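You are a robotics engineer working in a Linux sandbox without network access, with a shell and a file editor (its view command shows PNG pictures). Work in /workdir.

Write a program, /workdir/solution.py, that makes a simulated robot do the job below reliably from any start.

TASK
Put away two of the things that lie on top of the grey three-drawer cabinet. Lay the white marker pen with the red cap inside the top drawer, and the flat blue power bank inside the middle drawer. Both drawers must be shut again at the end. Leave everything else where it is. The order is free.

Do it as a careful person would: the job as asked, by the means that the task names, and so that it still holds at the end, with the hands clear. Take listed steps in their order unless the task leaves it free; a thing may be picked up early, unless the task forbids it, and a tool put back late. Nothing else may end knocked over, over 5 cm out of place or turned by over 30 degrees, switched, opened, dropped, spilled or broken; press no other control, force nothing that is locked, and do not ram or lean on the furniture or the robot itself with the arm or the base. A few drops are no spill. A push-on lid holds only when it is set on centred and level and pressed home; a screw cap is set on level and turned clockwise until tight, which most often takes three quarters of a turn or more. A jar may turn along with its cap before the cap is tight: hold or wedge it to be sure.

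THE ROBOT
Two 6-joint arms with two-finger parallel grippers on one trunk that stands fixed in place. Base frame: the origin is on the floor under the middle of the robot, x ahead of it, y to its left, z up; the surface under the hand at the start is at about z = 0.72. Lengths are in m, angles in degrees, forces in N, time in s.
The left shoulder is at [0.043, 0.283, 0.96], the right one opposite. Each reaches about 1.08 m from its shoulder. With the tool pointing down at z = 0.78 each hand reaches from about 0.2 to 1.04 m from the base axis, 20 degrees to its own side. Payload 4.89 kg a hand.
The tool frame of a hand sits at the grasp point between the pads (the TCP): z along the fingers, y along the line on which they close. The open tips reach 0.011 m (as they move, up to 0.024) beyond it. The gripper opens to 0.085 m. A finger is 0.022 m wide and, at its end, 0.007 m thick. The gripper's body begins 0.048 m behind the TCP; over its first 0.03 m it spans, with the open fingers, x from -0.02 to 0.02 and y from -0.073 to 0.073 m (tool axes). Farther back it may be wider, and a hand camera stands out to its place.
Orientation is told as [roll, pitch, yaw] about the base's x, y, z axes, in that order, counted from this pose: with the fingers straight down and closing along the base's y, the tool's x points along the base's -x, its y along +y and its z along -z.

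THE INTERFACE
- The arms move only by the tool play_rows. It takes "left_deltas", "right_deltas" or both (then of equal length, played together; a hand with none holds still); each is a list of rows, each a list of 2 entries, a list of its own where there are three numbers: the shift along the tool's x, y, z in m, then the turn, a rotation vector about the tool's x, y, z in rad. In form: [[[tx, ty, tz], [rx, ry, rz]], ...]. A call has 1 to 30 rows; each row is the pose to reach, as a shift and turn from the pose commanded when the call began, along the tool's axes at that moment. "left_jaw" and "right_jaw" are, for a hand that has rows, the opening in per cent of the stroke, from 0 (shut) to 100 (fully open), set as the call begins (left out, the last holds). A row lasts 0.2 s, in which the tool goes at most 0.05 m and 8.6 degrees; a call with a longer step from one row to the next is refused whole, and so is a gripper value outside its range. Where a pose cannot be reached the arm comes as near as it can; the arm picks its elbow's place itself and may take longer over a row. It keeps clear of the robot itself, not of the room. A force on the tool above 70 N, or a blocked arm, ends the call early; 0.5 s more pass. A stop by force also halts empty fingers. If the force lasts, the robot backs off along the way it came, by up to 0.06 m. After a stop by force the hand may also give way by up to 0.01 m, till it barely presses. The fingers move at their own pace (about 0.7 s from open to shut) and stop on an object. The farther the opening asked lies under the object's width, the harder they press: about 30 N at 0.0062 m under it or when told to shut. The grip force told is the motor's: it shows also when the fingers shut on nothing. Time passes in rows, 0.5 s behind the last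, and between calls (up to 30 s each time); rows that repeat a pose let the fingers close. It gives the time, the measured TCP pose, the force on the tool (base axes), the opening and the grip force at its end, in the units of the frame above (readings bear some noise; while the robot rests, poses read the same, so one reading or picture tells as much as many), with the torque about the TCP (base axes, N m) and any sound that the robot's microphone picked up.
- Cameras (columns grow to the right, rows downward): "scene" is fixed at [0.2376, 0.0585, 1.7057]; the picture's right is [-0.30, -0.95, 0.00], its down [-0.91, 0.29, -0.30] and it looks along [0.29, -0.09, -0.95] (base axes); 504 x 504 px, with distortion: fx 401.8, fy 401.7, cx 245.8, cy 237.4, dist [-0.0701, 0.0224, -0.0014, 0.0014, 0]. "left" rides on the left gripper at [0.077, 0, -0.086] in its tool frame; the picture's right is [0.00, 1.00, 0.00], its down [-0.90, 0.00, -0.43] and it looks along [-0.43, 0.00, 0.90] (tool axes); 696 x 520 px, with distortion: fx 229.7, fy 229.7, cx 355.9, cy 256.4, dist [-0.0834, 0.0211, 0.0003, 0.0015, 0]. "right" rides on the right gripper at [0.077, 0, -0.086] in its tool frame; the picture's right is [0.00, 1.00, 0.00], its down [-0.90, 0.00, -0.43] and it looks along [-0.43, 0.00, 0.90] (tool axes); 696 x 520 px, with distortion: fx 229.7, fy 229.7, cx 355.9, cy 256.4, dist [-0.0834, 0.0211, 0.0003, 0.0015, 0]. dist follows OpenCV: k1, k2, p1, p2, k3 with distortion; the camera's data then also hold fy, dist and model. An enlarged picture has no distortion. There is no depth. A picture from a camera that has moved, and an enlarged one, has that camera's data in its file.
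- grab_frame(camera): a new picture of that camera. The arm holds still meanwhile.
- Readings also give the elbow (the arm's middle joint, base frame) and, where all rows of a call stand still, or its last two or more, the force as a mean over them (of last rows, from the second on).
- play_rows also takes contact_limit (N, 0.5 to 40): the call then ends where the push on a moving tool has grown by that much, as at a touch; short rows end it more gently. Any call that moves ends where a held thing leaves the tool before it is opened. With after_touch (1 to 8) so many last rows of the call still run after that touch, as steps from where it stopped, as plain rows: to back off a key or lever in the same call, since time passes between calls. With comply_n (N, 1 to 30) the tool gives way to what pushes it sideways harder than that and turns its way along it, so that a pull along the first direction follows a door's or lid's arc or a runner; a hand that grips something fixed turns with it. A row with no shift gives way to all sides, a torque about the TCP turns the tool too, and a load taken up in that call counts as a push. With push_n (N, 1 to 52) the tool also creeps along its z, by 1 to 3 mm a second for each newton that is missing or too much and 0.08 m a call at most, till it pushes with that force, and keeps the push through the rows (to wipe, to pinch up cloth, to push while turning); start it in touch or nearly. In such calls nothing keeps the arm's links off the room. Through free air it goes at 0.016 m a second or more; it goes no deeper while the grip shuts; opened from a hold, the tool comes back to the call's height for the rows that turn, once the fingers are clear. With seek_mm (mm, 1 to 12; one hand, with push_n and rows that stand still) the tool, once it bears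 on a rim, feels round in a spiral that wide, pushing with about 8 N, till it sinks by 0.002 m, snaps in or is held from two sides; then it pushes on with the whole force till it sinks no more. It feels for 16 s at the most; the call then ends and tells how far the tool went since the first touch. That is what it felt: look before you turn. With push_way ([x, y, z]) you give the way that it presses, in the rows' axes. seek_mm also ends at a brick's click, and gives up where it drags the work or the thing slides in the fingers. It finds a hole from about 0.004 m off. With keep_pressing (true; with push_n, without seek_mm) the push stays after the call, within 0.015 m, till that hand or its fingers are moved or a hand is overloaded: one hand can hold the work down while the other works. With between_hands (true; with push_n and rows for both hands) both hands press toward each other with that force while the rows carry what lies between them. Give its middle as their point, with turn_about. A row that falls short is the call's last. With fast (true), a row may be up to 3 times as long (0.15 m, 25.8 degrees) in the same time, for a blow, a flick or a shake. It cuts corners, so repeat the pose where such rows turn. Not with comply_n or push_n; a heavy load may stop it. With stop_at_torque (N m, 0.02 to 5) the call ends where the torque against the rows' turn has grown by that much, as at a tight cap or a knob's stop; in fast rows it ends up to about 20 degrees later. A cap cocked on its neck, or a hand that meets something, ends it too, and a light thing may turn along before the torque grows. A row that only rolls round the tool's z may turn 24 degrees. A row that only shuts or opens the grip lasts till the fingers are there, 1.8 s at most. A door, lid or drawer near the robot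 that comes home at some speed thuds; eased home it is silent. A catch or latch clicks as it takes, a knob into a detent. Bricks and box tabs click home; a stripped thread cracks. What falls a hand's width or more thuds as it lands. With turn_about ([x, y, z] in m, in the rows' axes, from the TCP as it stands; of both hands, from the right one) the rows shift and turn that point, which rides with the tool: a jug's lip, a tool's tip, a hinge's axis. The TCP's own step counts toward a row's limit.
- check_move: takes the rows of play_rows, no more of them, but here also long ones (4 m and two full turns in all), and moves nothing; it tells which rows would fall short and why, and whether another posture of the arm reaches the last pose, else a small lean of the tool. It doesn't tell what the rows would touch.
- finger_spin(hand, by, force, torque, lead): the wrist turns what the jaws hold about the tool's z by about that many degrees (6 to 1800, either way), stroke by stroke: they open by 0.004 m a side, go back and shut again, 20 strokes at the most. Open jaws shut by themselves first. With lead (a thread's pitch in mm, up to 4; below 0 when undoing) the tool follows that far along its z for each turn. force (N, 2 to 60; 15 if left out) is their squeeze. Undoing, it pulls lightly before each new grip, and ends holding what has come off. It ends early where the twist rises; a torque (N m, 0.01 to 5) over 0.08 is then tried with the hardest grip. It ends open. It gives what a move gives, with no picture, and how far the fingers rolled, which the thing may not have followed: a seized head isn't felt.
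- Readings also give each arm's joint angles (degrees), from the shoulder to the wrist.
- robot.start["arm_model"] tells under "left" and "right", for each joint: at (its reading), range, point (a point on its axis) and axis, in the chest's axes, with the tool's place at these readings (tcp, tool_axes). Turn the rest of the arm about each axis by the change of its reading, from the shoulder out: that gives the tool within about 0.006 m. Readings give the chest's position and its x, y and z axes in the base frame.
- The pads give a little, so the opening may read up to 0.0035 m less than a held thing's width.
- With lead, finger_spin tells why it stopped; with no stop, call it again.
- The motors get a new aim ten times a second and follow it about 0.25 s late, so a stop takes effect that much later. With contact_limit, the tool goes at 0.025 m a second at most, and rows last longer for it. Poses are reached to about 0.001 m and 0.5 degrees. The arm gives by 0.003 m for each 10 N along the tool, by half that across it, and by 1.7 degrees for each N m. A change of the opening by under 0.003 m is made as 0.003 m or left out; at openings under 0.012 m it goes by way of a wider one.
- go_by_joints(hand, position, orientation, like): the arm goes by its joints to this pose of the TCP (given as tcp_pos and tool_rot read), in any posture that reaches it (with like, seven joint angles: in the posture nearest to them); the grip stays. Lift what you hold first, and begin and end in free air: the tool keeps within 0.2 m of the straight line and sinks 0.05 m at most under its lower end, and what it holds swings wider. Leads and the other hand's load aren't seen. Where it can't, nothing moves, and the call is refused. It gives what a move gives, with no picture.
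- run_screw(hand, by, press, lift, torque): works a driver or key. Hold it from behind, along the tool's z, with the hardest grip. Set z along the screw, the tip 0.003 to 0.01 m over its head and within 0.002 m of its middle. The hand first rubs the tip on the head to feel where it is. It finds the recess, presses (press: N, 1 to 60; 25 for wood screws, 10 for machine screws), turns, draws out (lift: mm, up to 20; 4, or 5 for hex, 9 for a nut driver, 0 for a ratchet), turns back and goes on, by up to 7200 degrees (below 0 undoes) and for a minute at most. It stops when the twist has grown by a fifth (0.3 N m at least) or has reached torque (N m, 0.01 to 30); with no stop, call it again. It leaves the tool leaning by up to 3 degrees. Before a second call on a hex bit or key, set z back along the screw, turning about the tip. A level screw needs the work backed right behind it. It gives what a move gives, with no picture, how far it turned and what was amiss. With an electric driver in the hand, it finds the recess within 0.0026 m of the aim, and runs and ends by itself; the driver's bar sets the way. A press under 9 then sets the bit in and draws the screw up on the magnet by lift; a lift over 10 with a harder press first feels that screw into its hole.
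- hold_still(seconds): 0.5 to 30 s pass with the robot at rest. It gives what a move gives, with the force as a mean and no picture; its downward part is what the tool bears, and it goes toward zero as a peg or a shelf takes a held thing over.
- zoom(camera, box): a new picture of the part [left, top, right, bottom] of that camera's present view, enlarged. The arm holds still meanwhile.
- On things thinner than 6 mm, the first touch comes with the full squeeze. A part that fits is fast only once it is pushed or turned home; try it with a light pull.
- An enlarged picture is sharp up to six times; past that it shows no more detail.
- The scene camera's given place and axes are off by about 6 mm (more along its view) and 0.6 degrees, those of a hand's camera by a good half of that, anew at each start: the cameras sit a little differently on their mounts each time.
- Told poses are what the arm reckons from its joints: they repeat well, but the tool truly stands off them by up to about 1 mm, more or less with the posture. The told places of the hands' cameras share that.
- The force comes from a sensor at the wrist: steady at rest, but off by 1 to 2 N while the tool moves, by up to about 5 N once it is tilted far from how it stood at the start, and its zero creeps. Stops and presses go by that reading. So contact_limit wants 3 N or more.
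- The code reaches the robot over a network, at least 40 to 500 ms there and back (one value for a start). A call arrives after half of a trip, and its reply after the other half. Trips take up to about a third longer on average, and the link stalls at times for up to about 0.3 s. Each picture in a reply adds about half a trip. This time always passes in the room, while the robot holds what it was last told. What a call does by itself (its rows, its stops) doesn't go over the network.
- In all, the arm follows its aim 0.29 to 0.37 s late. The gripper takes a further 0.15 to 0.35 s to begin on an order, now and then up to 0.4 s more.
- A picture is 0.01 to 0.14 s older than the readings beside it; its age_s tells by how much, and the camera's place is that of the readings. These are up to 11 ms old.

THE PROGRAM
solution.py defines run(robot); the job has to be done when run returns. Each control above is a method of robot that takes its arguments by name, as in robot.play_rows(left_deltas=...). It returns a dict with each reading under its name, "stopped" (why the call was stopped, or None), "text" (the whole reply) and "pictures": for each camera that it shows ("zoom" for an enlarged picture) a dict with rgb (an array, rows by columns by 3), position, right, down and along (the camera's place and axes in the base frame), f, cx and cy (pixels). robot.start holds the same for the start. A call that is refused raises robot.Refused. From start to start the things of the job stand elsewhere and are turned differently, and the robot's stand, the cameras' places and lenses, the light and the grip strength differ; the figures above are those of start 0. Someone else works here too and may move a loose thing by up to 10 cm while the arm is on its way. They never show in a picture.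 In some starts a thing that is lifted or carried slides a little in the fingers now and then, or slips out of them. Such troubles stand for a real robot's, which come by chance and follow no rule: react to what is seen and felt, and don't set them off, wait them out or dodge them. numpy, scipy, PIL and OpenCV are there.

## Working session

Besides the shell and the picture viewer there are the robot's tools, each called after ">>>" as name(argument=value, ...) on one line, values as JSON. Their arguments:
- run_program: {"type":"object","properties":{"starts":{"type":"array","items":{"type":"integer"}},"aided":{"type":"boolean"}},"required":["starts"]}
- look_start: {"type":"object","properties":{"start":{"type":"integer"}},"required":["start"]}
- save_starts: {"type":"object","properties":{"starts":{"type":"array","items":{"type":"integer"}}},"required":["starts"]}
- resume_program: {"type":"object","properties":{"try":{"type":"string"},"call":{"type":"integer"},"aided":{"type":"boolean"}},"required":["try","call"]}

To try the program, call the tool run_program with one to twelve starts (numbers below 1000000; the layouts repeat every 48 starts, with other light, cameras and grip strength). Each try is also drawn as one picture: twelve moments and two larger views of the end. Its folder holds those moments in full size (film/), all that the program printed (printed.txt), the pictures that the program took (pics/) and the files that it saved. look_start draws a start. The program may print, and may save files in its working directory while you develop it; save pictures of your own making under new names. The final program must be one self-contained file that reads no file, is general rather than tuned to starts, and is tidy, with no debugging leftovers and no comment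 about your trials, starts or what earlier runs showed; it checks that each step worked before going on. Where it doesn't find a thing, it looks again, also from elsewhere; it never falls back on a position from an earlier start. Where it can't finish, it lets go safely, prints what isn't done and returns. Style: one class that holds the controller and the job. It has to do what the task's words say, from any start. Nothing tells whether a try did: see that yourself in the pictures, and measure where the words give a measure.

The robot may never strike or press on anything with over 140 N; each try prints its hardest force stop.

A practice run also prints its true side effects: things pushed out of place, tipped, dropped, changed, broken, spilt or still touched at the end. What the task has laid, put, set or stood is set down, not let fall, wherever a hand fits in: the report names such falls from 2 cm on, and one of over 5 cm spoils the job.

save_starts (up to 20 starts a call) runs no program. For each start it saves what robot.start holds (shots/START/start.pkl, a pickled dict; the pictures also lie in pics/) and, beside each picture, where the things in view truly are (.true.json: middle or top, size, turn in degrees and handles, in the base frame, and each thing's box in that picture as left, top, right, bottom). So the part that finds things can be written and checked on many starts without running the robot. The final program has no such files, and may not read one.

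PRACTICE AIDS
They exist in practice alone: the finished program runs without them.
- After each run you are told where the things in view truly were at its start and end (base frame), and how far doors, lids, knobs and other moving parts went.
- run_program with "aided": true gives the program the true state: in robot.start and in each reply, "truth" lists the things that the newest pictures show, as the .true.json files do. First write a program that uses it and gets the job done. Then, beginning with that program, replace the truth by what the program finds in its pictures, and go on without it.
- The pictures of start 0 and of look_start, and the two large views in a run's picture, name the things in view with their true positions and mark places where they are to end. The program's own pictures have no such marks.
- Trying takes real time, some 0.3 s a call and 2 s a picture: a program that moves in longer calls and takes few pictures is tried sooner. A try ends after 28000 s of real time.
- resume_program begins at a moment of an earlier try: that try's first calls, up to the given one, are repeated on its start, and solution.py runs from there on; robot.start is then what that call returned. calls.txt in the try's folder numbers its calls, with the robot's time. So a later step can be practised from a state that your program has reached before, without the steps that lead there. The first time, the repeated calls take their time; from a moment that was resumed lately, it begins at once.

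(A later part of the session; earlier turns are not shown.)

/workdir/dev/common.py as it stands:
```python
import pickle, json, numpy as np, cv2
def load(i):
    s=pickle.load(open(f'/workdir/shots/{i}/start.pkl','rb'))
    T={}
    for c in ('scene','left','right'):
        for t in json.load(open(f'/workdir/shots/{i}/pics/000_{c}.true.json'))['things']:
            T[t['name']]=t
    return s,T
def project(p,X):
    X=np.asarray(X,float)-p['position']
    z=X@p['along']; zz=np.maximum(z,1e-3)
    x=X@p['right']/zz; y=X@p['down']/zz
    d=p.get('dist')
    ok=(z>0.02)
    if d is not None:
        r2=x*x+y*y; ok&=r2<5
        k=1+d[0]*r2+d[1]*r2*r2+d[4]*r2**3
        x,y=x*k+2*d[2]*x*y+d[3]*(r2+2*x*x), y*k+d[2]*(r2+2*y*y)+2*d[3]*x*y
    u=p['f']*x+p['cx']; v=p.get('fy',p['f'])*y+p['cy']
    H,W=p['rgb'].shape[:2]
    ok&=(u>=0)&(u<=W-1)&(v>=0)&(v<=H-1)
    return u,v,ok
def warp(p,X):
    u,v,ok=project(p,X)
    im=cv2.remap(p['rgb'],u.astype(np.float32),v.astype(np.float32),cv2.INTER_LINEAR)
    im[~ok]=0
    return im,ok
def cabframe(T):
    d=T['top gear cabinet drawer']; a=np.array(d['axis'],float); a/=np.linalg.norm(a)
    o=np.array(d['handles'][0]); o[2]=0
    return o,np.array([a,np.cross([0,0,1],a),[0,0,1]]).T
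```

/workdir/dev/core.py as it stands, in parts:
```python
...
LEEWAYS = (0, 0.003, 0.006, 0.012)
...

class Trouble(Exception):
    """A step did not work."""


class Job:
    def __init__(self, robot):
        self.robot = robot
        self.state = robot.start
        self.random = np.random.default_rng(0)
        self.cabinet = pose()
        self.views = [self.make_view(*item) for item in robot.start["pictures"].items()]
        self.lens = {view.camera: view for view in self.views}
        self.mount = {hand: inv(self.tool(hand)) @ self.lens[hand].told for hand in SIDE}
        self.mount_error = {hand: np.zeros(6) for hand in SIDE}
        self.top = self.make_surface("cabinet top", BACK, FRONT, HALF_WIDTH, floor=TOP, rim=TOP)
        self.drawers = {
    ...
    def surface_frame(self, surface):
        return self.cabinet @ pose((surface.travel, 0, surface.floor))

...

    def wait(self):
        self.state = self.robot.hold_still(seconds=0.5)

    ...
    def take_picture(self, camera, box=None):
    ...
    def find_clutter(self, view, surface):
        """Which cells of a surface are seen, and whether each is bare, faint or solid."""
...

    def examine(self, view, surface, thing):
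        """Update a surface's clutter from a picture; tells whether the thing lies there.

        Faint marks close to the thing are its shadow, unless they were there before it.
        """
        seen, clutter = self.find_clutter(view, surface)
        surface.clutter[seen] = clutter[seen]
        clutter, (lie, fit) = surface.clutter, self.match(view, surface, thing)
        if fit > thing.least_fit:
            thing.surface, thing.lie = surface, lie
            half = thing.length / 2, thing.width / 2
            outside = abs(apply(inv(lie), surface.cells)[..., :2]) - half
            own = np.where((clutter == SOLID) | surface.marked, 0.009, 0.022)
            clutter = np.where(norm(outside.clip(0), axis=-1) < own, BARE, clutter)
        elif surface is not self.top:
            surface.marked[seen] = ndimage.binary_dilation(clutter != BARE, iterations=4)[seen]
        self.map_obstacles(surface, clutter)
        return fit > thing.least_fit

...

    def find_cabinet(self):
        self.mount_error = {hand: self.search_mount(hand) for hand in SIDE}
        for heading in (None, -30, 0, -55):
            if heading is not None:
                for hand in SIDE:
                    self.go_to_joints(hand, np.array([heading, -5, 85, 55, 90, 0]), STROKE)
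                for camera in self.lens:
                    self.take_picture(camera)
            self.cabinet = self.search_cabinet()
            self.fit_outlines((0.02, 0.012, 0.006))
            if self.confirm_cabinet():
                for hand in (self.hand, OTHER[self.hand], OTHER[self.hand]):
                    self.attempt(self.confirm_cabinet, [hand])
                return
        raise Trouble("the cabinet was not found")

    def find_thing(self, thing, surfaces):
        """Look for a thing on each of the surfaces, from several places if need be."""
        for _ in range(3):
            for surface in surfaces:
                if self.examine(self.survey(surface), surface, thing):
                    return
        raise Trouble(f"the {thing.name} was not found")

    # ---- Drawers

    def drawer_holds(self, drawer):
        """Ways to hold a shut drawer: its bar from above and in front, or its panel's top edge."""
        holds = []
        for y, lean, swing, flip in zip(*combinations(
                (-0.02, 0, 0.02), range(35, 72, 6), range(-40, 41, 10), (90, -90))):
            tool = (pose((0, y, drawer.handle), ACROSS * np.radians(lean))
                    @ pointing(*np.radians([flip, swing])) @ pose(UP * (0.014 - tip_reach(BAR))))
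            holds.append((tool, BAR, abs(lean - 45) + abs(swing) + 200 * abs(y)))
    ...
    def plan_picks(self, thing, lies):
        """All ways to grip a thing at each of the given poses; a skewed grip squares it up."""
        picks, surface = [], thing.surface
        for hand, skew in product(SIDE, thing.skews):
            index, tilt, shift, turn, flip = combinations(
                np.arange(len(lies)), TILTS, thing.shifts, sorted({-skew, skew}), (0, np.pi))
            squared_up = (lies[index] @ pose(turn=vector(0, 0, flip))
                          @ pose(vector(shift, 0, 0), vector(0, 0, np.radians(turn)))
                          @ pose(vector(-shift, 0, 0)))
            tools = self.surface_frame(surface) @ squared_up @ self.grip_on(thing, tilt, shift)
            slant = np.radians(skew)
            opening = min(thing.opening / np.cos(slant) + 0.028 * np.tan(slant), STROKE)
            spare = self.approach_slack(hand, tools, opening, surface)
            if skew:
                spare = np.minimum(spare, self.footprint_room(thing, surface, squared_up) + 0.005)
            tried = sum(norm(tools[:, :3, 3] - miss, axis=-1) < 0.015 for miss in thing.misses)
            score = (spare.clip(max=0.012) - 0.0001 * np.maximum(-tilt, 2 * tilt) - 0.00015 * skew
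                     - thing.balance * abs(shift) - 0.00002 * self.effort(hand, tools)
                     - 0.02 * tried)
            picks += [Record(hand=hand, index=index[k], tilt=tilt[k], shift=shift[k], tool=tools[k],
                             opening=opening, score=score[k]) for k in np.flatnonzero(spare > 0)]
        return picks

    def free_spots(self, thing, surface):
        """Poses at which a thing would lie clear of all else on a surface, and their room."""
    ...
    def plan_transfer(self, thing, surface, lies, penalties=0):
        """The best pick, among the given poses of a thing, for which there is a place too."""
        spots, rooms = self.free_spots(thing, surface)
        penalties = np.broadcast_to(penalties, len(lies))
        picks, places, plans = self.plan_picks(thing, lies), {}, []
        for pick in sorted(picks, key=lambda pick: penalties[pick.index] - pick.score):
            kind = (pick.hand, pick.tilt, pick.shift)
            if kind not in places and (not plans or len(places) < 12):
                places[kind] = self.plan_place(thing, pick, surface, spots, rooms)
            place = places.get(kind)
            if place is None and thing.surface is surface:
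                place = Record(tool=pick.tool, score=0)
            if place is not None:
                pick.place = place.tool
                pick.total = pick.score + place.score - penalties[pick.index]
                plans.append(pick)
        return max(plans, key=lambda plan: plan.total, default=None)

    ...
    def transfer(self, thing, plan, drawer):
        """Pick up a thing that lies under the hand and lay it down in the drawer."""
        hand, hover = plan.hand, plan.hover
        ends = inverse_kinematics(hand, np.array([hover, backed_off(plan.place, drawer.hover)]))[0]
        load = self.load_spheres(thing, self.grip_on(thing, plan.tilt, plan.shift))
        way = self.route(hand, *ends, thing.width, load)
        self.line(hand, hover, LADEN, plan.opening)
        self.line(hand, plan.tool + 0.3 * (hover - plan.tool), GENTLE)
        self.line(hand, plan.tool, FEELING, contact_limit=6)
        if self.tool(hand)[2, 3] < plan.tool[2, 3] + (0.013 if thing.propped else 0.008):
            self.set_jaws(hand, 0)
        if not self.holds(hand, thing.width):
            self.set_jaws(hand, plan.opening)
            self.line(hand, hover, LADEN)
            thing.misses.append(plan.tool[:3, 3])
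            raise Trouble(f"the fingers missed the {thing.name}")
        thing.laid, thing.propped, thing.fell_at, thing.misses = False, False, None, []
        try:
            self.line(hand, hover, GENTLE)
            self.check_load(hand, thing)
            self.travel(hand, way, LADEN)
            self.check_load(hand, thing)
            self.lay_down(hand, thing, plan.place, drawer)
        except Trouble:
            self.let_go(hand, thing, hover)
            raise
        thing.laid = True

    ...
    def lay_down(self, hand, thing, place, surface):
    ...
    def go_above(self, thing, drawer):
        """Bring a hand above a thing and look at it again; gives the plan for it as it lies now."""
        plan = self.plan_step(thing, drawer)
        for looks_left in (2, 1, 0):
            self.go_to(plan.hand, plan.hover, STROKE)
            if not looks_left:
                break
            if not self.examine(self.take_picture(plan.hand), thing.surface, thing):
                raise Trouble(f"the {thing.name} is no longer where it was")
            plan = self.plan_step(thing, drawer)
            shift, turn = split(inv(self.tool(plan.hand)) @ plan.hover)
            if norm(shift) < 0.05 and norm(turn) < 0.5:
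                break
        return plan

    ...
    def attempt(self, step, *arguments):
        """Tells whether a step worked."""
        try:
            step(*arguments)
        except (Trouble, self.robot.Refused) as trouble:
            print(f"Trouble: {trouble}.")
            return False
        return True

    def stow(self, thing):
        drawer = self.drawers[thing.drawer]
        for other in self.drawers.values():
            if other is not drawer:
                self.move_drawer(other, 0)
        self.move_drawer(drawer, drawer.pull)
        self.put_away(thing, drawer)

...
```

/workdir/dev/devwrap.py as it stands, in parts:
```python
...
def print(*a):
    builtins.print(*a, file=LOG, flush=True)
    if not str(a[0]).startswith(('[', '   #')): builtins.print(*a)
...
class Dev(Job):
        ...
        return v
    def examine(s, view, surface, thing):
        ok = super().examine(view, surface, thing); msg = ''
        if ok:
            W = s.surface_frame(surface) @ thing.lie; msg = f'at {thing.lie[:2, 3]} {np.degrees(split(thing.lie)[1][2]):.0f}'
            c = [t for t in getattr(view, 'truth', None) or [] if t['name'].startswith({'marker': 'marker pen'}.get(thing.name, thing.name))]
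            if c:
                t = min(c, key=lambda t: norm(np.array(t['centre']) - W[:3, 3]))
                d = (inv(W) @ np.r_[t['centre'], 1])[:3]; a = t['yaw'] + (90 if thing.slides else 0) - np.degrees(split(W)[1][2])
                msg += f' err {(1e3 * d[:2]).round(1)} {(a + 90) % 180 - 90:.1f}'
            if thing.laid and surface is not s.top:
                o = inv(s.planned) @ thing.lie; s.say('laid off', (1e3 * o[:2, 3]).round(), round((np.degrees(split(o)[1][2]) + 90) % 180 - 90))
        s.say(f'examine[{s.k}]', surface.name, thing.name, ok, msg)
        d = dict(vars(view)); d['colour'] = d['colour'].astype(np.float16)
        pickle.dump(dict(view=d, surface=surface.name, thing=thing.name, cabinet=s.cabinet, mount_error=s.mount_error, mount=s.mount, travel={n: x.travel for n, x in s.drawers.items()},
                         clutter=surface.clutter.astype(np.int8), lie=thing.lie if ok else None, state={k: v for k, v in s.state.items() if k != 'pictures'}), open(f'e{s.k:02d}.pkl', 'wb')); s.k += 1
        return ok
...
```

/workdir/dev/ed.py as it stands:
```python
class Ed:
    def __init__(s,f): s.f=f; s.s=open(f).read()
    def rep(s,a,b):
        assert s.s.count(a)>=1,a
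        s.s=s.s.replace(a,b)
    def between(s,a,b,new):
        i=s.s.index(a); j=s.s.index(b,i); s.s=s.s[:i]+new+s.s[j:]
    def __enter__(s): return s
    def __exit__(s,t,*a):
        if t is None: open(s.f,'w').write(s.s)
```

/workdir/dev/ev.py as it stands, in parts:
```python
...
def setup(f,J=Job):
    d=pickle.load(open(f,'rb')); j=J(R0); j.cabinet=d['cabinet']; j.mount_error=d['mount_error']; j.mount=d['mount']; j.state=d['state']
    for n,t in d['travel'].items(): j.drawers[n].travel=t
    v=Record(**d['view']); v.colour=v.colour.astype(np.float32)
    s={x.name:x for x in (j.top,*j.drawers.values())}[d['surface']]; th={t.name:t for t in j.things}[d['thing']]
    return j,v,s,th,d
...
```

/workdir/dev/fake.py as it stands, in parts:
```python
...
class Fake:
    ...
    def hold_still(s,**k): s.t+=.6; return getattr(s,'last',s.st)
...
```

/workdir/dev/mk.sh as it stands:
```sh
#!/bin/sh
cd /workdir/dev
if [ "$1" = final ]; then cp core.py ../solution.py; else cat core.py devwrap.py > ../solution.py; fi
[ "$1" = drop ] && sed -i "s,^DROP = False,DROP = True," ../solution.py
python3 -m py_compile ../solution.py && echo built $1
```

```bash
cd /workdir/dev && export OMP_NUM_THREADS=1 OPENBLAS_NUM_THREADS=1; ./mk.sh final; python3 sm.py 015 | sed 's/fit[0-9.]*([^)]*) //g; s/Trouble: the fingers//g; s/(-\?[0-9],-\?[0-9],-\?[0-9])//g' | cut -c1-700; grep -E "examine.*middle|TRANSFER|SLIDE|DROP" ../runs/015_start1084/log.txt | tail -12 | cut -c1-140
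```

```text
built final
1059(L3): l:bar>0.34 e0t- e1c e2c T:rt0s0.0[12,41] <<Trouble: TESTDROP.>> e3c- e4t e5t(92,6,4) e6t T:rt0s-0.04[-9,20] off e7t l:bar>0.00 l:bar>0.33 l:pan>0.42 e8m- e9c e10c S:r0.25t40 e11c e12c T:lt-10s0.0[11,31] <<Trouble: TESTDROP.>> e13c- e14m e15m S:l0.04t0 e16m e17m T:lt-10s0.0[7,25] off e18m l:pan>0.10 l:bar>0.00 531s
1062(L6): l:bar>0.34 e0t- e1c e2c T:rt0s0.0[12,41] <<Trouble: TESTDROP.>> e3c- e4t e5t T:rt0s0.0[12,41] off e6t l:bar>0.00 l:bar>0.39 l:pan>0.42 e7m- e8c e9c T:rt20s0.0[8,15] <<Trouble: TESTDROP.>> e10c- e11m e12m T:lt0s0.0[11,24] off e13m l:pan>0.10 l:bar>0.00 415s
1076(L20): l:bar>0.34 e0t- e1c e2c T:rt0s0.0[12,41] <<Trouble: TESTDROP.>> e3c- e4t e5t T:lt0s0.04[2,32] off e6t l:bar>0.00 l:bar>0.33 l:pan>0.42 e7m- e8c e9c T:rt20s0.0[8,15] <<Trouble: TESTDROP.>> e10c- e11m e12m T:lt0s0.0[11,16] off e13m l:pan>0.10 l:bar>0.00 414s
1084(L28): l:bar>0.34 e0t- e1c e2c T:rt0s0.0[12,40] <<Trouble: TESTDROP.>> e3c- e4t e5t T:lt0s0.02[10,38] off e6t l:bar>0.00 l:bar>0.37 l:pan>0.42 e7m- e8c e9c S:r0.12t48 e10c e11c T:rt-30s0.0[9,21] <<Trouble: stopped in row 8 (right hand): the held thing left the tool; the commanded pose is now the measured one.>> e12c e13c T:rt-30s0.0[9,21] <<Trouble: TESTDROP.>> e14c- e15m e16m T:lt0s0.0[7,7] off e17m l:pan>0.10 l:bar>0.00 458s
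Trouble: TESTDROP.
[151s #63] TRANSFER pick [0.539 0.131 0.611] place [0.473 0.015 0.611]
[245s #107] examine[7] middle drawer power bank False 
[273s #117] SLIDE [ 1.075 -0.231  0.761]
[294s #129] TRANSFER pick [ 0.965 -0.231  0.742] place [0.552 0.163 0.387]
[321s #143] TRANSFER pick [ 0.925 -0.181  0.742] place [0.552 0.163 0.387]
[344s #152] DROP at [-0.26  -0.041  0.196]
Trouble: TESTDROP.
[365s #163] examine[15] middle drawer power bank True at [-0.244 -0.057] 14 err [1.5 0.6] 0.2
[383s #169] examine[16] middle drawer power bank True at [-0.244 -0.056] 13 err [ 1.2 -0.6] 0.5
[383s #169] TRANSFER pick [0.512 0.203 0.384] place [0.512 0.203 0.384]
[414s #182] examine[17] middle drawer power bank True at [-0.243 -0.055] 13 err [-0.6  0.2] -0.2
```

```bash
cd /workdir/dev && export OMP_NUM_THREADS=1 OPENBLAS_NUM_THREADS=1; cat > p.py <<'E'
from ed import Ed
with Ed('core.py') as e:
    e.rep("""            if place is None and thing.surface is surface:
                place = Record(tool=pick.tool, score=0)""","""            if place is None and thing.surface is surface and self.leeway == LEEWAYS[-1]:
                place = Record(tool=pick.tool, score=-0.05)""")
E
python3 p.py; cat > t3.py <<'E'
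from ev import *
R='/workdir/runs/015_start1084/'
j,v,s,th,d=setup(R+'e15.pkl')
for k in (7,15,16):
    j2,v,_,_,d=setup(R+f'e{k:02d}.pkl'); j.state=j2.state; print(j.examine(v,s,th))
    if k>7:
        th.fell_at=th.lie[:3,3]
        for j.leeway in LEEWAYS:
            sp,ro=j.free_spots(th,s); p=j.plan_transfer(th,s,th.lie[None])
            print(k,j.leeway,len(sp),ro.max() if len(ro) else 0, p and (p.hand,p.tilt,p.score,p.total,(inv(j.surface_frame(s))@p.place)[:3,3]))
        j.leeway=0
E
python3 t3.py; R=/workdir/runs/015_start; python3 ev.py 4 1.6 ${R}1084/e15.pkl ${R}1084/e16.pkl ${R}1062/e11.pkl ${R}1062/e13.pkl ${R}1059/e00.pkl ${R}1059/e04.pkl ${R}1059/e05.pkl ${R}1059/e07.pkl
```

```text
False
True
15 0 465 0.029009656353477263 ('left', np.int64(0), np.float64(0.0032122098600580466), np.float64(0.028675822355885765), array([-0.304, -0.045,  0.019]))
15 0.003 568 0.03 ('left', np.int64(0), np.float64(0.006212209860058045), np.float64(0.033175822355885766), array([-0.304, -0.045,  0.019]))
15 0.006 662 0.03 ('left', np.int64(0), np.float64(0.009212209860058045), np.float64(0.03804103238187358), array([-0.304, -0.045,  0.019]))
15 0.012 720 0.03 ('left', np.int64(0), np.float64(0.0100563806256307), np.float64(0.03973680161371705), array([-0.324, -0.035,  0.019]))
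True
16 0 18 0.005430114782623006 None
16 0.003 34 0.008430114782623007 ('left', np.int64(0), np.float64(0.009604375249872137), np.float64(0.009052710507398322), array([-0.264,  0.105,  0.019]))
16 0.006 94 0.011430114782623006 ('left', np.int64(0), np.float64(0.011474269604502601), np.float64(0.014612986593243301), array([-0.334, -0.005,  0.019]))
16 0.012 720 0.017430114782623005 ('left', np.int64(0), np.float64(0.011474269604502601), np.float64(0.02279082253290953), array([-0.314,  0.005,  0.019]))
```

View /workdir/dev/m.png

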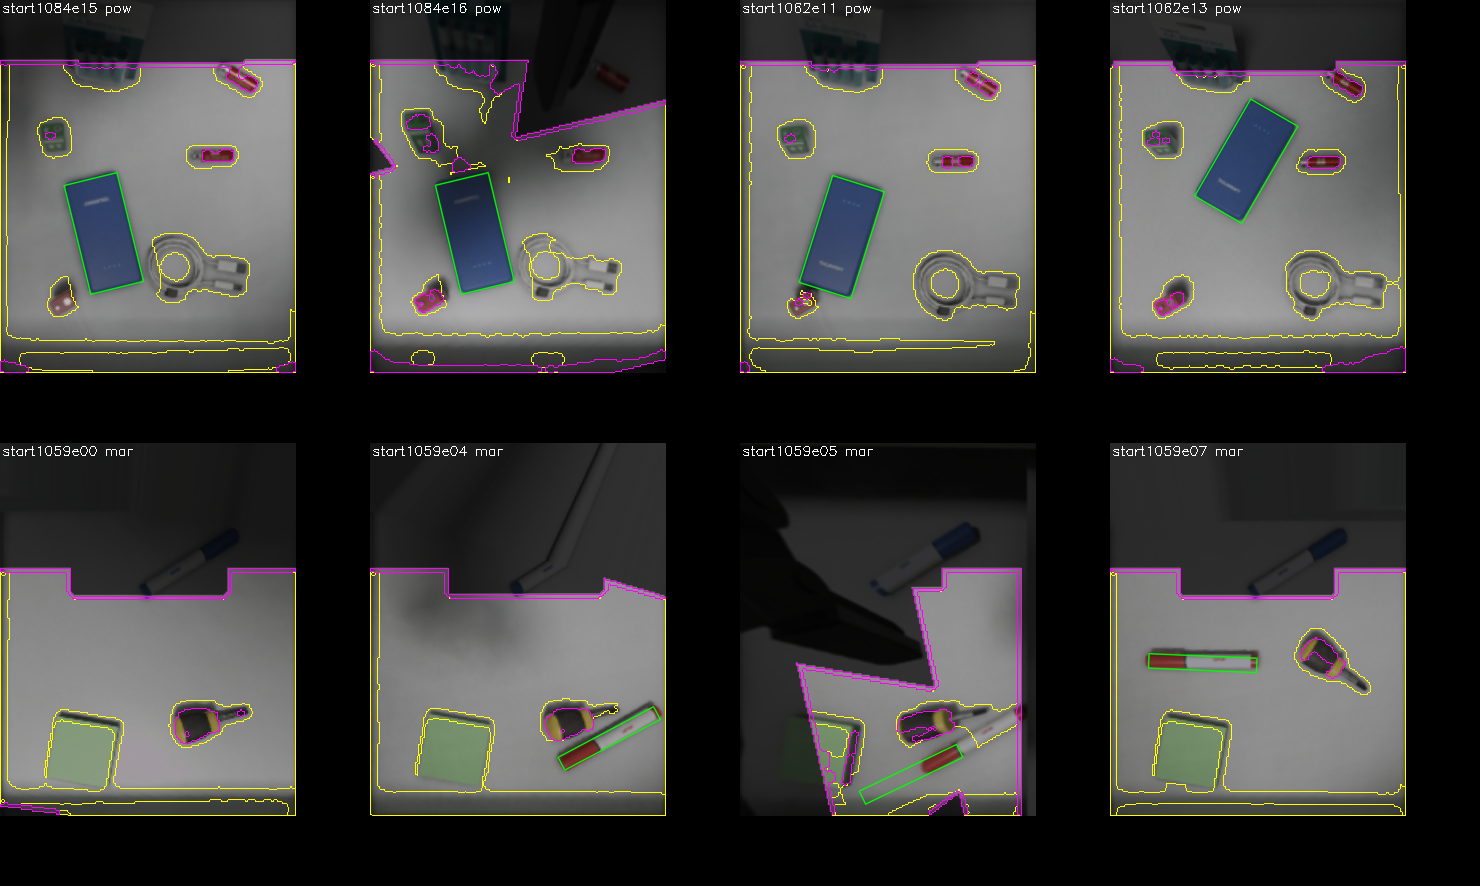

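```bash
cd /workdir/dev && export OMP_NUM_THREADS=1 OPENBLAS_NUM_THREADS=1; cat > p.py <<'E'
from ed import Ed
with Ed('core.py') as e:
    e.rep("def examine(self, view, surface, thing):","def examine(self, view, surface, thing, close=False):")
    e.rep("""        Faint marks close to the thing are its shadow, unless they were there before it.
        \"\"\"
        seen, clutter = self.find_clutter(view, surface)
""","""        Faint marks next to the thing are its shadow, unless they were there before it, and new
        marks in a close view of a drawer are the hand's shadow.
        \"\"\"
        seen, clutter = self.find_clutter(view, surface)
        if close and surface is not self.top:
            clutter = np.minimum(clutter, surface.clutter)
""")
    e.rep("""            if not self.examine(self.take_picture(plan.hand), thing.surface, thing):
                raise Trouble(f"the {thing.name} is no longer where it was")
""","""            self.look_closely(plan.hand, thing)
""")
    e.rep("""            if not self.examine(self.take_picture(plan.hand), thing.surface, thing):
                raise Trouble(f"the {thing.name} is not where it was slid to")
""","""            self.look_closely(plan.hand, thing)
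""")
    e.rep('''    # ---- Drawers
''','''    def look_closely(self, hand, thing):
        if not self.examine(self.take_picture(hand), thing.surface, thing, close=True):
            raise Trouble(f"the {thing.name} is not under the hand")

    # ---- Drawers
''')
with Ed('devwrap.py') as e:
    e.rep("def examine(s, view, surface, thing):\n        ok = super().examine(view, surface, thing)","def examine(s, view, surface, thing, **k):\n        ok = super().examine(view, surface, thing, **k)")
E
python3 p.py; grep -A14 "examine\[4\]" ../runs/015_start1059/log.txt | cut -c1-170; R=/workdir/runs/015_start;  python3 ev.py 2 2.2 ${R}1059/e04.pkl ${R}1059/e06.pkl
```

```text
[150s #56] examine[4] top drawer marker True at [-0.166  0.112] -62 err [ 4.  -2.3] 2.1
[150s #56] plan marker right tilt 0 shift -0.04 open 0.049 score -7,22 place [-0.274  0.115  0.027] cpu 0.9
[156s #59] examine[5] top drawer marker True at [-0.122  0.027] 116 err [92.   5.7] 4.3
[156s #59] plan marker right tilt 0 shift -0.02 open 0.049 score 0,30 place [-0.264  0.052  0.027] cpu 1.1
[162s #62] examine[6] top drawer marker True at [-0.166  0.112] -60 err [ 3.2 -1.9] 0.3
[162s #62] plan marker right tilt 0 shift -0.04 open 0.062 score -9,20 place [-0.264 -0.025  0.027] cpu 0.8
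[166s #63] TRANSFER pick [0.351 0.08  0.611] place [0.527 0.146 0.611]
   #66 t174 r n10 {'contact_limit': 6} p[0.35  0.08  0.611] F[-0.1 -0.5  0.5] w0.0627 g0  
   #67 t176 r n1 {'right_jaw': 0.0} p[0.35  0.08  0.611] F[ 0.1 -0.2  0.5] w0.0168 g35  
   #71 t188 r n12 {'contact_limit': 4} p[0.526 0.147 0.611] F[ 0.  -0.1  0.8] w0.0168 g35 stopped in row 12 (right hand): the force on the tool changed by as much as was 
   #72 t190 r n1 {'right_jaw': 40.0} p[0.526 0.145 0.611] F[ 0.  -0.1  0.6] w0.0343 g0  
[198s #76] laid off [6. 4.] -2
[198s #76] examine[7] top drawer marker True at [-0.26  -0.071] -92 err [-3.6 -4.5] 2.4
[198s #76] drawer top drawer left bar 0.343->0.000 [ 0.005 -0.027  0.63 ] z [-0.439  0.643 -0.628]
   #80 t215 l n8 {'contact_limit': 8} p[0.338 0.338 0.629] F[-2.   1.  -0.1] w0.0356 g0  
```

View /workdir/dev/m.png

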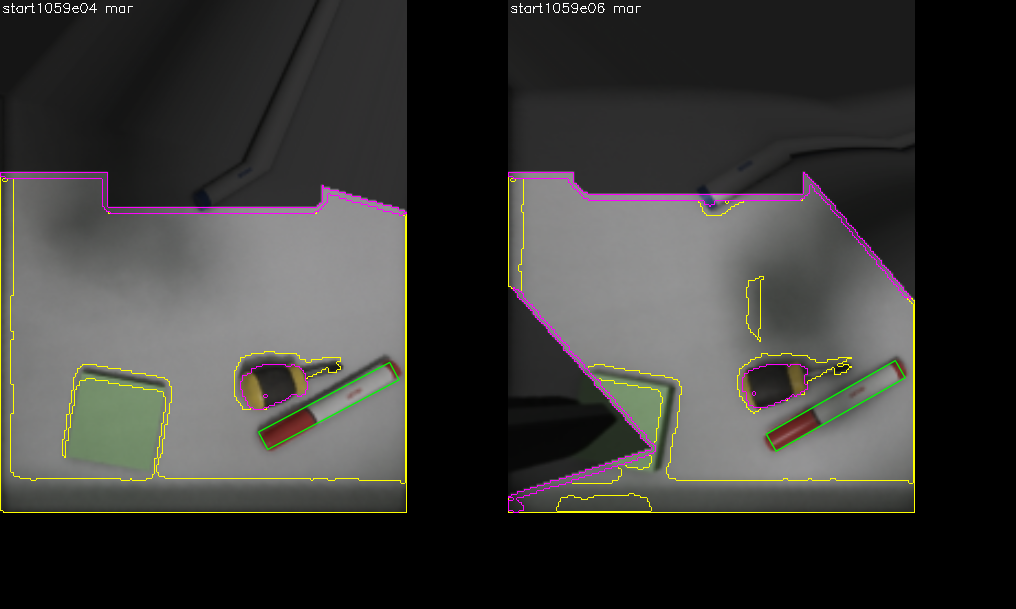

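```bash
cd /workdir/dev && export OMP_NUM_THREADS=1 OPENBLAS_NUM_THREADS=1; cat > p.py <<'E'
from ed import Ed
with Ed('core.py') as e:
    e.rep("""        picks, surface = [], thing.surface
""","""        picks, surface = [], thing.surface
        gap = max(thing.opening - 2 * self.leeway, thing.width + 0.012)
""")
    e.rep("min(thing.opening / np.cos(slant)","min(gap / np.cos(slant)")
    e.rep('''class Trouble(Exception):
    """A step did not work."""


class Job:
''','''class Job:
    """The controller and the job. A step that does not work raises a RuntimeError."""

''')
    e.rep("raise Trouble(","raise RuntimeError(")
    e.rep("except Trouble:","except (RuntimeError, self.robot.Refused):")
    e.rep("except (Trouble, ","except (RuntimeError, ")
for f in ('devwrap.py','fake.py'):
    with Ed(f) as e: e.rep("Trouble","RuntimeError")
E
python3 p.py; awk 'length>100{print NR": "$0}' core.py; sed -n '/# ---- Drawers/,$p' core.py
```

```text
    # ---- Drawers

    def drawer_holds(self, drawer):
        """Ways to hold a shut drawer: its bar from above and in front, or its panel's top edge."""
        holds = []
        for y, lean, swing, flip in zip(*combinations(
                (-0.02, 0, 0.02), range(35, 72, 6), range(-40, 41, 10), (90, -90))):
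            tool = (pose((0, y, drawer.handle), ACROSS * np.radians(lean))
                    @ pointing(*np.radians([flip, swing])) @ pose(UP * (0.014 - tip_reach(BAR))))
            holds.append((tool, BAR, abs(lean - 45) + abs(swing) + 200 * abs(y)))
        for y, swing, flip in zip(*combinations((-0.16, 0, 0.16), range(-45, 46, 15), (90, -90))):
            tool = (pose((FRONT - PANEL / 2, y, drawer.panel[1]))
                    @ pointing(*np.radians([flip, swing])) @ pose(UP * (0.017 - tip_reach(PANEL))))
            holds.append((tool, PANEL, 10 + abs(swing)))
        tools, widths, awkward = map(np.array, zip(*holds))
        return self.cabinet @ tools, widths, awkward

    def choose_hold(self, drawer, goal):
        """The hand and hold that take a drawer farthest toward the goal, and the travel reached."""
        tools, widths, awkward = self.drawer_holds(drawer)
        start, options = drawer.travel, []
        for hand in SIDE:
            alive, room = np.arange(len(tools)), np.ones(len(tools))
            reached = np.full(len(tools), start)
            for travel in np.linspace(start, goal, int(abs(goal - start) / 0.02) + 2):
                drawer.travel = travel
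                moved = pose(self.cabinet[:3, 0] * travel) @ tools[alive]
                spare = np.minimum(self.slack(hand, moved, 0.04, touching=drawer),
                                   self.slack(hand, moved @ pose(UP * -0.06), 0.04))
                alive = alive[spare > 0]
                reached[alive], room[alive] = travel, np.minimum(room[alive], spare[spare > 0])
            drawer.travel = start
            effort = self.effort(hand, pose(self.cabinet[:3, 0] * start) @ tools)
            score = (abs(reached - start) + 0.1 * (reached == goal)
                     + (reached != start) * room.clip(0, 0.015)
                     - 0.0002 * awkward - 0.00005 * effort + 0.01 * (hand == self.hand))
            best = score.argmax()
            options.append((score[best], hand, tools[best], widths[best], reached[best]))
        return max(options, key=lambda option: option[0])[1:]

    def shift_drawer(self, drawer, hand, hold, width, goal):
        """Take hold of a drawer, move it to the given travel and let go."""
        axis = self.cabinet[:3, 0]
        grip = pose(axis * drawer.travel) @ hold
        self.go_to(hand, grip @ pose(UP * -0.06), width + 0.024)
        try:
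            self.line(hand, grip @ pose(UP * -0.03), GENTLE)
            if self.line(hand, grip, FEELING, contact_limit=8):
                raise RuntimeError(f"the fingers met something at the {drawer.name}")
            self.set_jaws(hand, 0)
            if not self.holds(hand, width):
                raise RuntimeError(f"no hold on the {drawer.name}")
            self.run_drawer(drawer, hand, width, goal)
        finally:
            self.set_jaws(hand, width + 0.024)
            self.line(hand, self.tool(hand) @ pose(UP * -0.06), LADEN)

    def run_drawer(self, drawer, hand, width, goal):
        """Move a held drawer along its runners, slowly out of its catch and slowly home."""
        axis, ajar, clicked = self.cabinet[:3, 0], 0.02, False
        origin = pose(axis * -drawer.travel) @ self.tool(hand)
        was_shut, drawer.shut = drawer.shut, False
        try:
            if was_shut:
                self.line(hand, pose(axis * 0.012) @ origin, FEELING)
            if goal or drawer.travel > ajar:
                self.line(hand, pose(axis * max(goal, ajar)) @ origin, GENTLE, comply_n=12)
            if not goal:
                self.line(hand, pose(axis * -ajar) @ origin, FEELING, contact_limit=12)
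                clicked = "heard: click" in self.state["text"]
                self.press(hand, -axis)
        finally:
            drawer.travel = max(axis @ (self.tool(hand) - origin)[:3, 3], 0)
        if not self.holds(hand, width):
            raise RuntimeError(f"the hold on the {drawer.name} slipped")
        if not goal and (clicked or drawer.travel < 0.003):
            drawer.travel, drawer.shut = 0.0, True

    def move_drawer(self, drawer, goal):
        """Open a drawer to about the given travel, or shut it, changing hold as need be."""
        drawer.layers = []
        for _ in range(6):
            if drawer.travel > goal - 0.025 if goal else drawer.shut:
                return
            hand, hold, width, reached = self.choose_hold(drawer, goal)
            if reached != goal and abs(reached - drawer.travel) < 0.015:
                break
            if not self.attempt(self.shift_drawer, drawer, hand, hold, width, reached):
                self.confirm_cabinet()
        if not (drawer.travel > goal / 2 if goal else drawer.shut):
            raise RuntimeError(f"the {drawer.name} could not be moved")

    # ---- Things

    @staticmethod
    def grip_on(thing, tilt, shift):
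        """Tool pose in a thing's frame, with the pads' lowest corner just above its underside."""
        tilt, reach = np.radians(tilt), tip_reach(thing.width)
        height = 0.002 + reach * np.cos(tilt) + PAD * abs(np.sin(tilt))
        along = shift - (reach - PAD) * np.sin(tilt)
        return pose(vector(along, 0, height)) @ pointing(0 * tilt, tilt)

    def load_spheres(self, thing, grip):
        return np.c_[apply(inv(grip), thing.balls), np.full(len(thing.balls), thing.height / 2)]

    def footprint_room(self, thing, surface, lies):
        """Room around a thing at these poses on a surface, to the clutter and the edges."""
        balls = apply(lies, thing.balls)
        back, front, _, half = surface.area
        x, y, _ = np.moveaxis(balls, -1, 0)
        gaps = x - back, front - x, half - abs(y), self.clutter_distance(surface, balls)
        return np.min(gaps, (0, -1)) - thing.height / 2

    def plan_picks(self, thing, lies):
        """All ways to grip a thing at each of the given poses; a skewed grip squares it up."""
        picks, surface = [], thing.surface
        gap = max(thing.opening - 2 * self.leeway, thing.width + 0.012)
        for hand, skew in product(SIDE, thing.skews):
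            index, tilt, shift, turn, flip = combinations(
                np.arange(len(lies)), TILTS, thing.shifts, sorted({-skew, skew}), (0, np.pi))
            squared_up = (lies[index] @ pose(turn=vector(0, 0, flip))
                          @ pose(vector(shift, 0, 0), vector(0, 0, np.radians(turn)))
                          @ pose(vector(-shift, 0, 0)))
            tools = self.surface_frame(surface) @ squared_up @ self.grip_on(thing, tilt, shift)
            slant = np.radians(skew)
            opening = min(gap / np.cos(slant) + 0.028 * np.tan(slant), STROKE)
            spare = self.approach_slack(hand, tools, opening, surface)
            if skew:
                spare = np.minimum(spare, self.footprint_room(thing, surface, squared_up) + 0.005)
            tried = sum(norm(tools[:, :3, 3] - miss, axis=-1) < 0.015 for miss in thing.misses)
            score = (spare.clip(max=0.012) - 0.0001 * np.maximum(-tilt, 2 * tilt) - 0.00015 * skew
                     - thing.balance * abs(shift) - 0.00002 * self.effort(hand, tools)
                     - 0.02 * tried)
            picks += [Record(hand=hand, index=index[k], tilt=tilt[k], shift=shift[k], tool=tools[k],
                             opening=opening, score=score[k]) for k in np.flatnonzero(spare > 0)]
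        return picks

    def free_spots(self, thing, surface):
        """Poses at which a thing would lie clear of all else on a surface, and their room."""
        places = surface.cells[::5, ::5].reshape(-1, 3)
        if thing.fell_at is not None:
            places = places[norm(places - thing.fell_at, axis=-1) > 0.06]
        spots, rooms = [], []
        for yaw in np.radians(np.arange(0, 360, 15)):
            lies = pose(places, UP * yaw)
            room = self.footprint_room(thing, surface, lies).clip(max=0.03)
            best = np.argsort(-room - 0.008 * self.random.random(len(room)))[:30]
            spots.append(lies[best[room[best] > 0.003]])
            rooms.append(room[best[room[best] > 0.003]])
        return np.concatenate(spots), np.concatenate(rooms)

    def plan_place(self, thing, pick, surface, spots, rooms):
        """The best of the spots at which to lay down a thing that is gripped like this, or None."""
        if not len(spots):
            return None
        grip = self.grip_on(thing, pick.tilt, pick.shift)
        tools = self.surface_frame(surface) @ spots @ grip
        spare = self.approach_slack(pick.hand, tools, min(thing.width + 0.016, STROKE), surface,
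                                    self.load_spheres(thing, grip))
        effort = abs(inverse_kinematics(pick.hand, tools)[0]
                     - inverse_kinematics(pick.hand, pick.tool)[0]).max(-1)
        score = np.where(spare > 0, spare.clip(max=0.015) + 0.5 * rooms - 0.00003 * effort, -np.inf)
        return Record(tool=tools[score.argmax()], score=score.max()) if spare.max() > 0 else None

    def plan_transfer(self, thing, surface, lies, penalties=0):
        """The best pick, among the given poses of a thing, for which there is a place too."""
        spots, rooms = self.free_spots(thing, surface)
        penalties = np.broadcast_to(penalties, len(lies))
        picks, places, plans = self.plan_picks(thing, lies), {}, []
        for pick in sorted(picks, key=lambda pick: penalties[pick.index] - pick.score):
            kind = (pick.hand, pick.tilt, pick.shift)
            if kind not in places and (not plans or len(places) < 12):
                places[kind] = self.plan_place(thing, pick, surface, spots, rooms)
            place = places.get(kind)
            if place is None and thing.surface is surface and self.leeway == LEEWAYS[-1]:
                place = Record(tool=pick.tool, score=-0.05)
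            if place is not None:
                pick.place = place.tool
                pick.total = pick.score + place.score - penalties[pick.index]
                plans.append(pick)
        return max(plans, key=lambda plan: plan.total, default=None)

    def plan_slide(self, thing, drawer):
        """How to slide a flat thing, under the finger tips, to where it can be picked up."""
        surface, steps = thing.surface, np.arange(0.02, 0.26, 0.01)
        bearing = np.radians(np.arange(0, 360, 15))[:, None]
        moves = vector(np.cos(bearing) * steps, np.sin(bearing) * steps, 0)
        room = self.footprint_room(thing, surface, pose(moves) @ thing.lie)
        room = np.minimum.accumulate(room, 1)
        free = room > min(0.004, self.footprint_room(thing, surface, thing.lie) - 0.002)
        if not free.any():
            return None
        moves, room = moves[free], room[free]
        penalties = 0.04 * norm(moves, axis=-1) - 0.5 * room.clip(max=0.015)
        pick = self.plan_transfer(thing, drawer, pose(moves) @ thing.lie, penalties)
        if pick is None:
            return None
        frame, options = self.surface_frame(surface), []
        move = frame[:3, :3] @ moves[pick.index]
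        tilt, heading, x, y = combinations(np.radians([0, -15, -30, -40, -48]), bearing,
                                           (-0.03, 0, 0.03), (-0.015, 0, 0.015))
        lowest_corner = vector(PAD * np.sign(tilt), 0, tip_reach(0))
        tools = (frame @ thing.lie @ pose(vector(x, y, thing.height)) @ pointing(heading, tilt)
                 @ pose(-lowest_corner))
        for hand in SIDE:
            spare = np.min([self.approach_slack(hand, pose(move * share) @ tools, 0, surface)
                            for share in (0, 0.5, 1)], 0)
            score = spare.clip(max=0.015) - 0.005 * abs(tilt) - 0.3 * np.hypot(x, y)
            options += [Record(hand=hand, tool=tools[k], move=move, place=None, score=score[k],
                               total=pick.total) for k in np.flatnonzero(spare > 0)]
        return max(options, key=lambda option: option.score, default=None)

    def slide(self, thing, plan):
        """Set the shut fingers on a thing, press lightly and draw it along."""
        hand = plan.hand
        self.line(hand, plan.hover, LADEN, 0)
        self.line(hand, pose(UP * 0.015) @ plan.tool, GENTLE)
        try:
            if not self.line(hand, pose(UP * -0.008) @ plan.tool, FEELING * 0.6, contact_limit=5):
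                raise RuntimeError(f"the fingers missed the {thing.name}")
            if self.tool(hand)[2, 3] > plan.tool[2, 3] + 0.006 and not thing.propped:
                thing.propped = True
                raise RuntimeError(f"the {thing.name} rests on something")
            self.press(hand, -UP)
            self.press(hand, -UP, plan.move)
        finally:
            self.line(hand, pose(UP * 0.01) @ self.tool(hand), GENTLE)
            self.line(hand, backed_off(self.tool(hand), 0.07), LADEN, STROKE)

    def transfer(self, thing, plan, drawer):
        """Pick up a thing that lies under the hand and lay it down in the drawer."""
        hand, hover = plan.hand, plan.hover
        ends = inverse_kinematics(hand, np.array([hover, backed_off(plan.place, drawer.hover)]))[0]
        load = self.load_spheres(thing, self.grip_on(thing, plan.tilt, plan.shift))
        way = self.route(hand, *ends, thing.width, load)
        self.line(hand, hover, LADEN, plan.opening)
        self.line(hand, plan.tool + 0.3 * (hover - plan.tool), GENTLE)
        self.line(hand, plan.tool, FEELING, contact_limit=6)
        if self.tool(hand)[2, 3] < plan.tool[2, 3] + (0.013 if thing.propped else 0.008):
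            self.set_jaws(hand, 0)
        if not self.holds(hand, thing.width):
            self.set_jaws(hand, plan.opening)
            self.line(hand, hover, LADEN)
            thing.misses.append(plan.tool[:3, 3])
            raise RuntimeError(f"the fingers missed the {thing.name}")
        thing.laid, thing.propped, thing.fell_at, thing.misses = False, False, None, []
        try:
            self.line(hand, hover, GENTLE)
            self.check_load(hand, thing)
            self.travel(hand, way, LADEN)
            self.check_load(hand, thing)
            self.lay_down(hand, thing, plan.place, drawer)
        except (RuntimeError, self.robot.Refused):
            self.let_go(hand, thing, hover)
            raise
        thing.laid = True

    def check_load(self, hand, thing):
        if not self.holds(hand, thing.width):
            raise RuntimeError(f"the {thing.name} slipped from the fingers")

    def lay_down(self, hand, thing, place, surface):
        hover = backed_off(place, surface.hover)
        self.line(hand, place + 0.035 / surface.hover * (hover - place), GENTLE)
        for force in (4, 10):
            self.line(hand, pose(UP * -0.005) @ place, FEELING, contact_limit=force)
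            self.check_load(hand, thing)
            if self.tool(hand)[2, 3] < place[2, 3] + 0.004:
                break
        self.set_jaws(hand, min(thing.width + 0.016, STROKE))
        self.line(hand, hover, LADEN)

    def let_go(self, hand, thing, refuge):
        """After a mishap, set down whatever the hand still holds, and lift the hand clear."""
        self.wait()
        holding = self.opening(hand) > 0.008
        if holding and self.shelter(hand, self.joints(hand)) < 0:
            self.go_to(hand, refuge)
        start = self.tool(hand)
        if holding:
            self.line(hand, pose(UP * (DRAWERS["middle"]["floor"] - start[2, 3])) @ start, FEELING,
                      contact_limit=5)
            self.set_jaws(hand, min(thing.width + 0.016, STROKE))
            self.line(hand, start, LADEN)
        rise = pose(UP * np.linspace(0, 0.15, 16)[:, None]) @ start
        self.line(hand, rise[self.slack(hand, rise, STROKE).clip(max=0.005).argmax()], LADEN)

    def plan_step(self, thing, drawer):
        """A transfer, or a slide if that clearly helps; if need be, closer to other things.

        A thing that is propped on another would drag it along, so it is slid only as a last resort.
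        """
        rather_grip = thing.propped and len(thing.misses) < 3
        for may_slide, self.leeway in product([False, True] if rather_grip else [True], LEEWAYS):
            plan = self.plan_transfer(thing, drawer, thing.lie[None])
            if thing.slides and may_slide and (plan is None or plan.score < 0):
                slide = self.plan_slide(thing, drawer)
                if plan is None or (slide and slide.total > plan.total + 0.008):
                    plan = slide
            if plan is not None:
                break
        self.leeway = 0
        if plan is None:
            raise RuntimeError(f"no way to grip the {thing.name}")
        plan.hover = backed_off(plan.tool, thing.surface.hover)
        return plan

    def go_above(self, thing, drawer):
        """Bring a hand above a thing and look at it again; gives the plan for it as it lies now."""
        plan = self.plan_step(thing, drawer)
        for looks_left in (2, 1, 0):
            self.go_to(plan.hand, plan.hover, STROKE)
            if not looks_left:
                break
            self.look_closely(plan.hand, thing)
            plan = self.plan_step(thing, drawer)
            shift, turn = split(inv(self.tool(plan.hand)) @ plan.hover)
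            if norm(shift) < 0.05 and norm(turn) < 0.5:
                break
        return plan

    def work_on(self, thing, drawer):
        """Transfer a thing to the drawer, after sliding it within reach if need be."""
        for _ in range(3):
            plan = self.go_above(thing, drawer)
            if plan.place is not None:
                return self.transfer(thing, plan, drawer)
            self.slide(thing, plan)
            self.look_closely(plan.hand, thing)

    def put_away(self, thing, drawer):
        """Bring a thing into its open drawer, and see that it lies there.

        One that has slipped and fallen into the drawer is taken up again and laid on a fresh spot.
        """
        self.examine(self.survey(drawer), drawer, thing)
        for tries_left in range(6, -1, -1):
            self.find_thing(thing, (drawer, self.top) if thing.laid else (self.top, drawer))
            if thing.surface is drawer and thing.laid:
                return
            if thing.surface is drawer and thing.fell_at is None:
                thing.fell_at = thing.lie[:3, 3]
            if tries_left:
                self.attempt(self.work_on, thing, drawer)
        raise RuntimeError(f"the {thing.name} could not be put away")

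    # ---- The job

    def attempt(self, step, *arguments):
        """Tells whether a step worked."""
        try:
            step(*arguments)
        except (RuntimeError, self.robot.Refused) as trouble:
            print(f"Trouble: {trouble}.")
            return False
        return True

    def stow(self, thing):
        drawer = self.drawers[thing.drawer]
        for other in self.drawers.values():
            if other is not drawer:
                self.move_drawer(other, 0)
        self.move_drawer(drawer, drawer.pull)
        self.put_away(thing, drawer)

    def run(self):
        waiting = list(self.things)
        if self.attempt(self.find_cabinet):
            for _ in range(2):
                waiting = [thing for thing in waiting if not self.attempt(self.stow, thing)]
            for drawer in self.drawers.values():
                self.attempt(self.move_drawer, drawer, 0)
            for hand in SIDE:
                self.attempt(self.park, hand)
        for thing in waiting:
            print(f"Not done: the {thing.name} is not laid in the {thing.drawer} drawer.")
        for drawer in self.drawers.values():
            if not drawer.shut:
                print(f"Not done: the {drawer.name} is not shut.")


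def run(robot):
    Job(robot).run()
```

```bash
cd /workdir/dev && export OMP_NUM_THREADS=1 OPENBLAS_NUM_THREADS=1; cat > p.py <<'E'
from ed import Ed
with Ed('core.py') as e:
    e.rep("""    def wait(self):
        self.state = self.robot.hold_still(seconds=0.5)""","""    def wait(self, seconds):
        self.state = self.robot.hold_still(seconds=seconds)""")
    e.rep("        self.wait()\n        if box","        self.wait(0.5)\n        if box")
    e.rep("        self.wait()\n        holding","        self.wait(1.5)\n        holding")
    e.rep("""        for may_slide, self.leeway in product([False, True] if rather_grip else [True], LEEWAYS):
""","""        for may_slide, leeway in product([False, True] if rather_grip else [True], LEEWAYS):
            self.leeway = leeway
""")
    e.rep('''    def lay_down(self, hand, thing, place, surface):
''','''    def lay_down(self, hand, thing, place, surface):
        """Lower a held thing until it touches, open the fingers and draw back."""
''')
    e.rep('''    def stow(self, thing):
''','''    def stow(self, thing):
        """Shut any other drawer, open the thing's own and lay the thing in."""
''')
    e.rep('''    def find_cabinet(self):
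''','''    def find_cabinet(self):
        """Find the cabinet, from other places if need be, and refine its pose with both hands."""
''')
E
python3 p.py; python3 fake.py 3 0 14 45 22 30 7| cut -c1-200; cp core.py core_v5.py; ./mk.sh
```

```text
0/3 ok t292 c101 p14 cpu12 l:bar 0.34 r:mar t0 s0.0 o0.04 [12,41] @-0.26,-0.03 l:bar 0.00 l:bar 0.42 r:SLIDE 0.07 tilt48 r:pow t-30 s0.0 o0.09 [9,20] @-0.30,-0.07 l:bar 0.00 
14/3 ok t348 c139 p15 cpu12 r:bar 0.15 r:pan 0.34 l:mar t-47 s0.0 o0.06 [2,29] @-0.26,0.03 l:pan 0.08 l:bar 0.00 l:pan 0.00 l:bar 0.15 l:pan 0.35 l:SLIDE 0.05 tilt30 l:pow t10 s0.0 o0.09 [10,24] @-0.2
45/3 ok t300 c111 p14 cpu11 l:bar 0.34 r:mar t0 s0.0 o0.04 [12,40] @-0.26,-0.02 r:bar 0.00 r:bar 0.00 r:bar 0.00 r:bar 0.42 r:pow t-30 s0.0 o0.09 [7,18] @-0.29,-0.08 r:bar 0.00 Trouble: touch.
22/3 ok t331 c114 p15 cpu11 l:bar 0.34 r:mar t0 s0.0 o0.04 [12,41] @-0.26,-0.05 r:bar 0.00 r:bar 0.00 l:bar 0.43 r:SLIDE 0.10 tilt30 r:pow t-20 s0.0 o0.09 [10,16] @-0.26,-0.10 l:bar 0.00 Trouble: touc
30/3 ok t338 c125 p15 cpu12 l:bar 0.34 r:mar t0 s0.0 o0.04 [12,41] @-0.26,-0.07 l:bar 0.00 l:pan 0.00 l:bar 0.37 l:pan 0.42 r:SLIDE 0.03 tilt15 r:pow t-30 s0.0 o0.09 [9,18] @-0.31,-0.06 l:pan 0.10 l:b
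7/3 ok t279 c94 p12 cpu8 l:bar 0.34 r:mar t-40 s0.0 o0.06 [3,28] @-0.26,0.02 l:bar 0.00 l:bar 0.42 r:pow t-30 s0.0 o0.09 [9,16] @-0.30,-0.07 l:bar 0.00 
built
```

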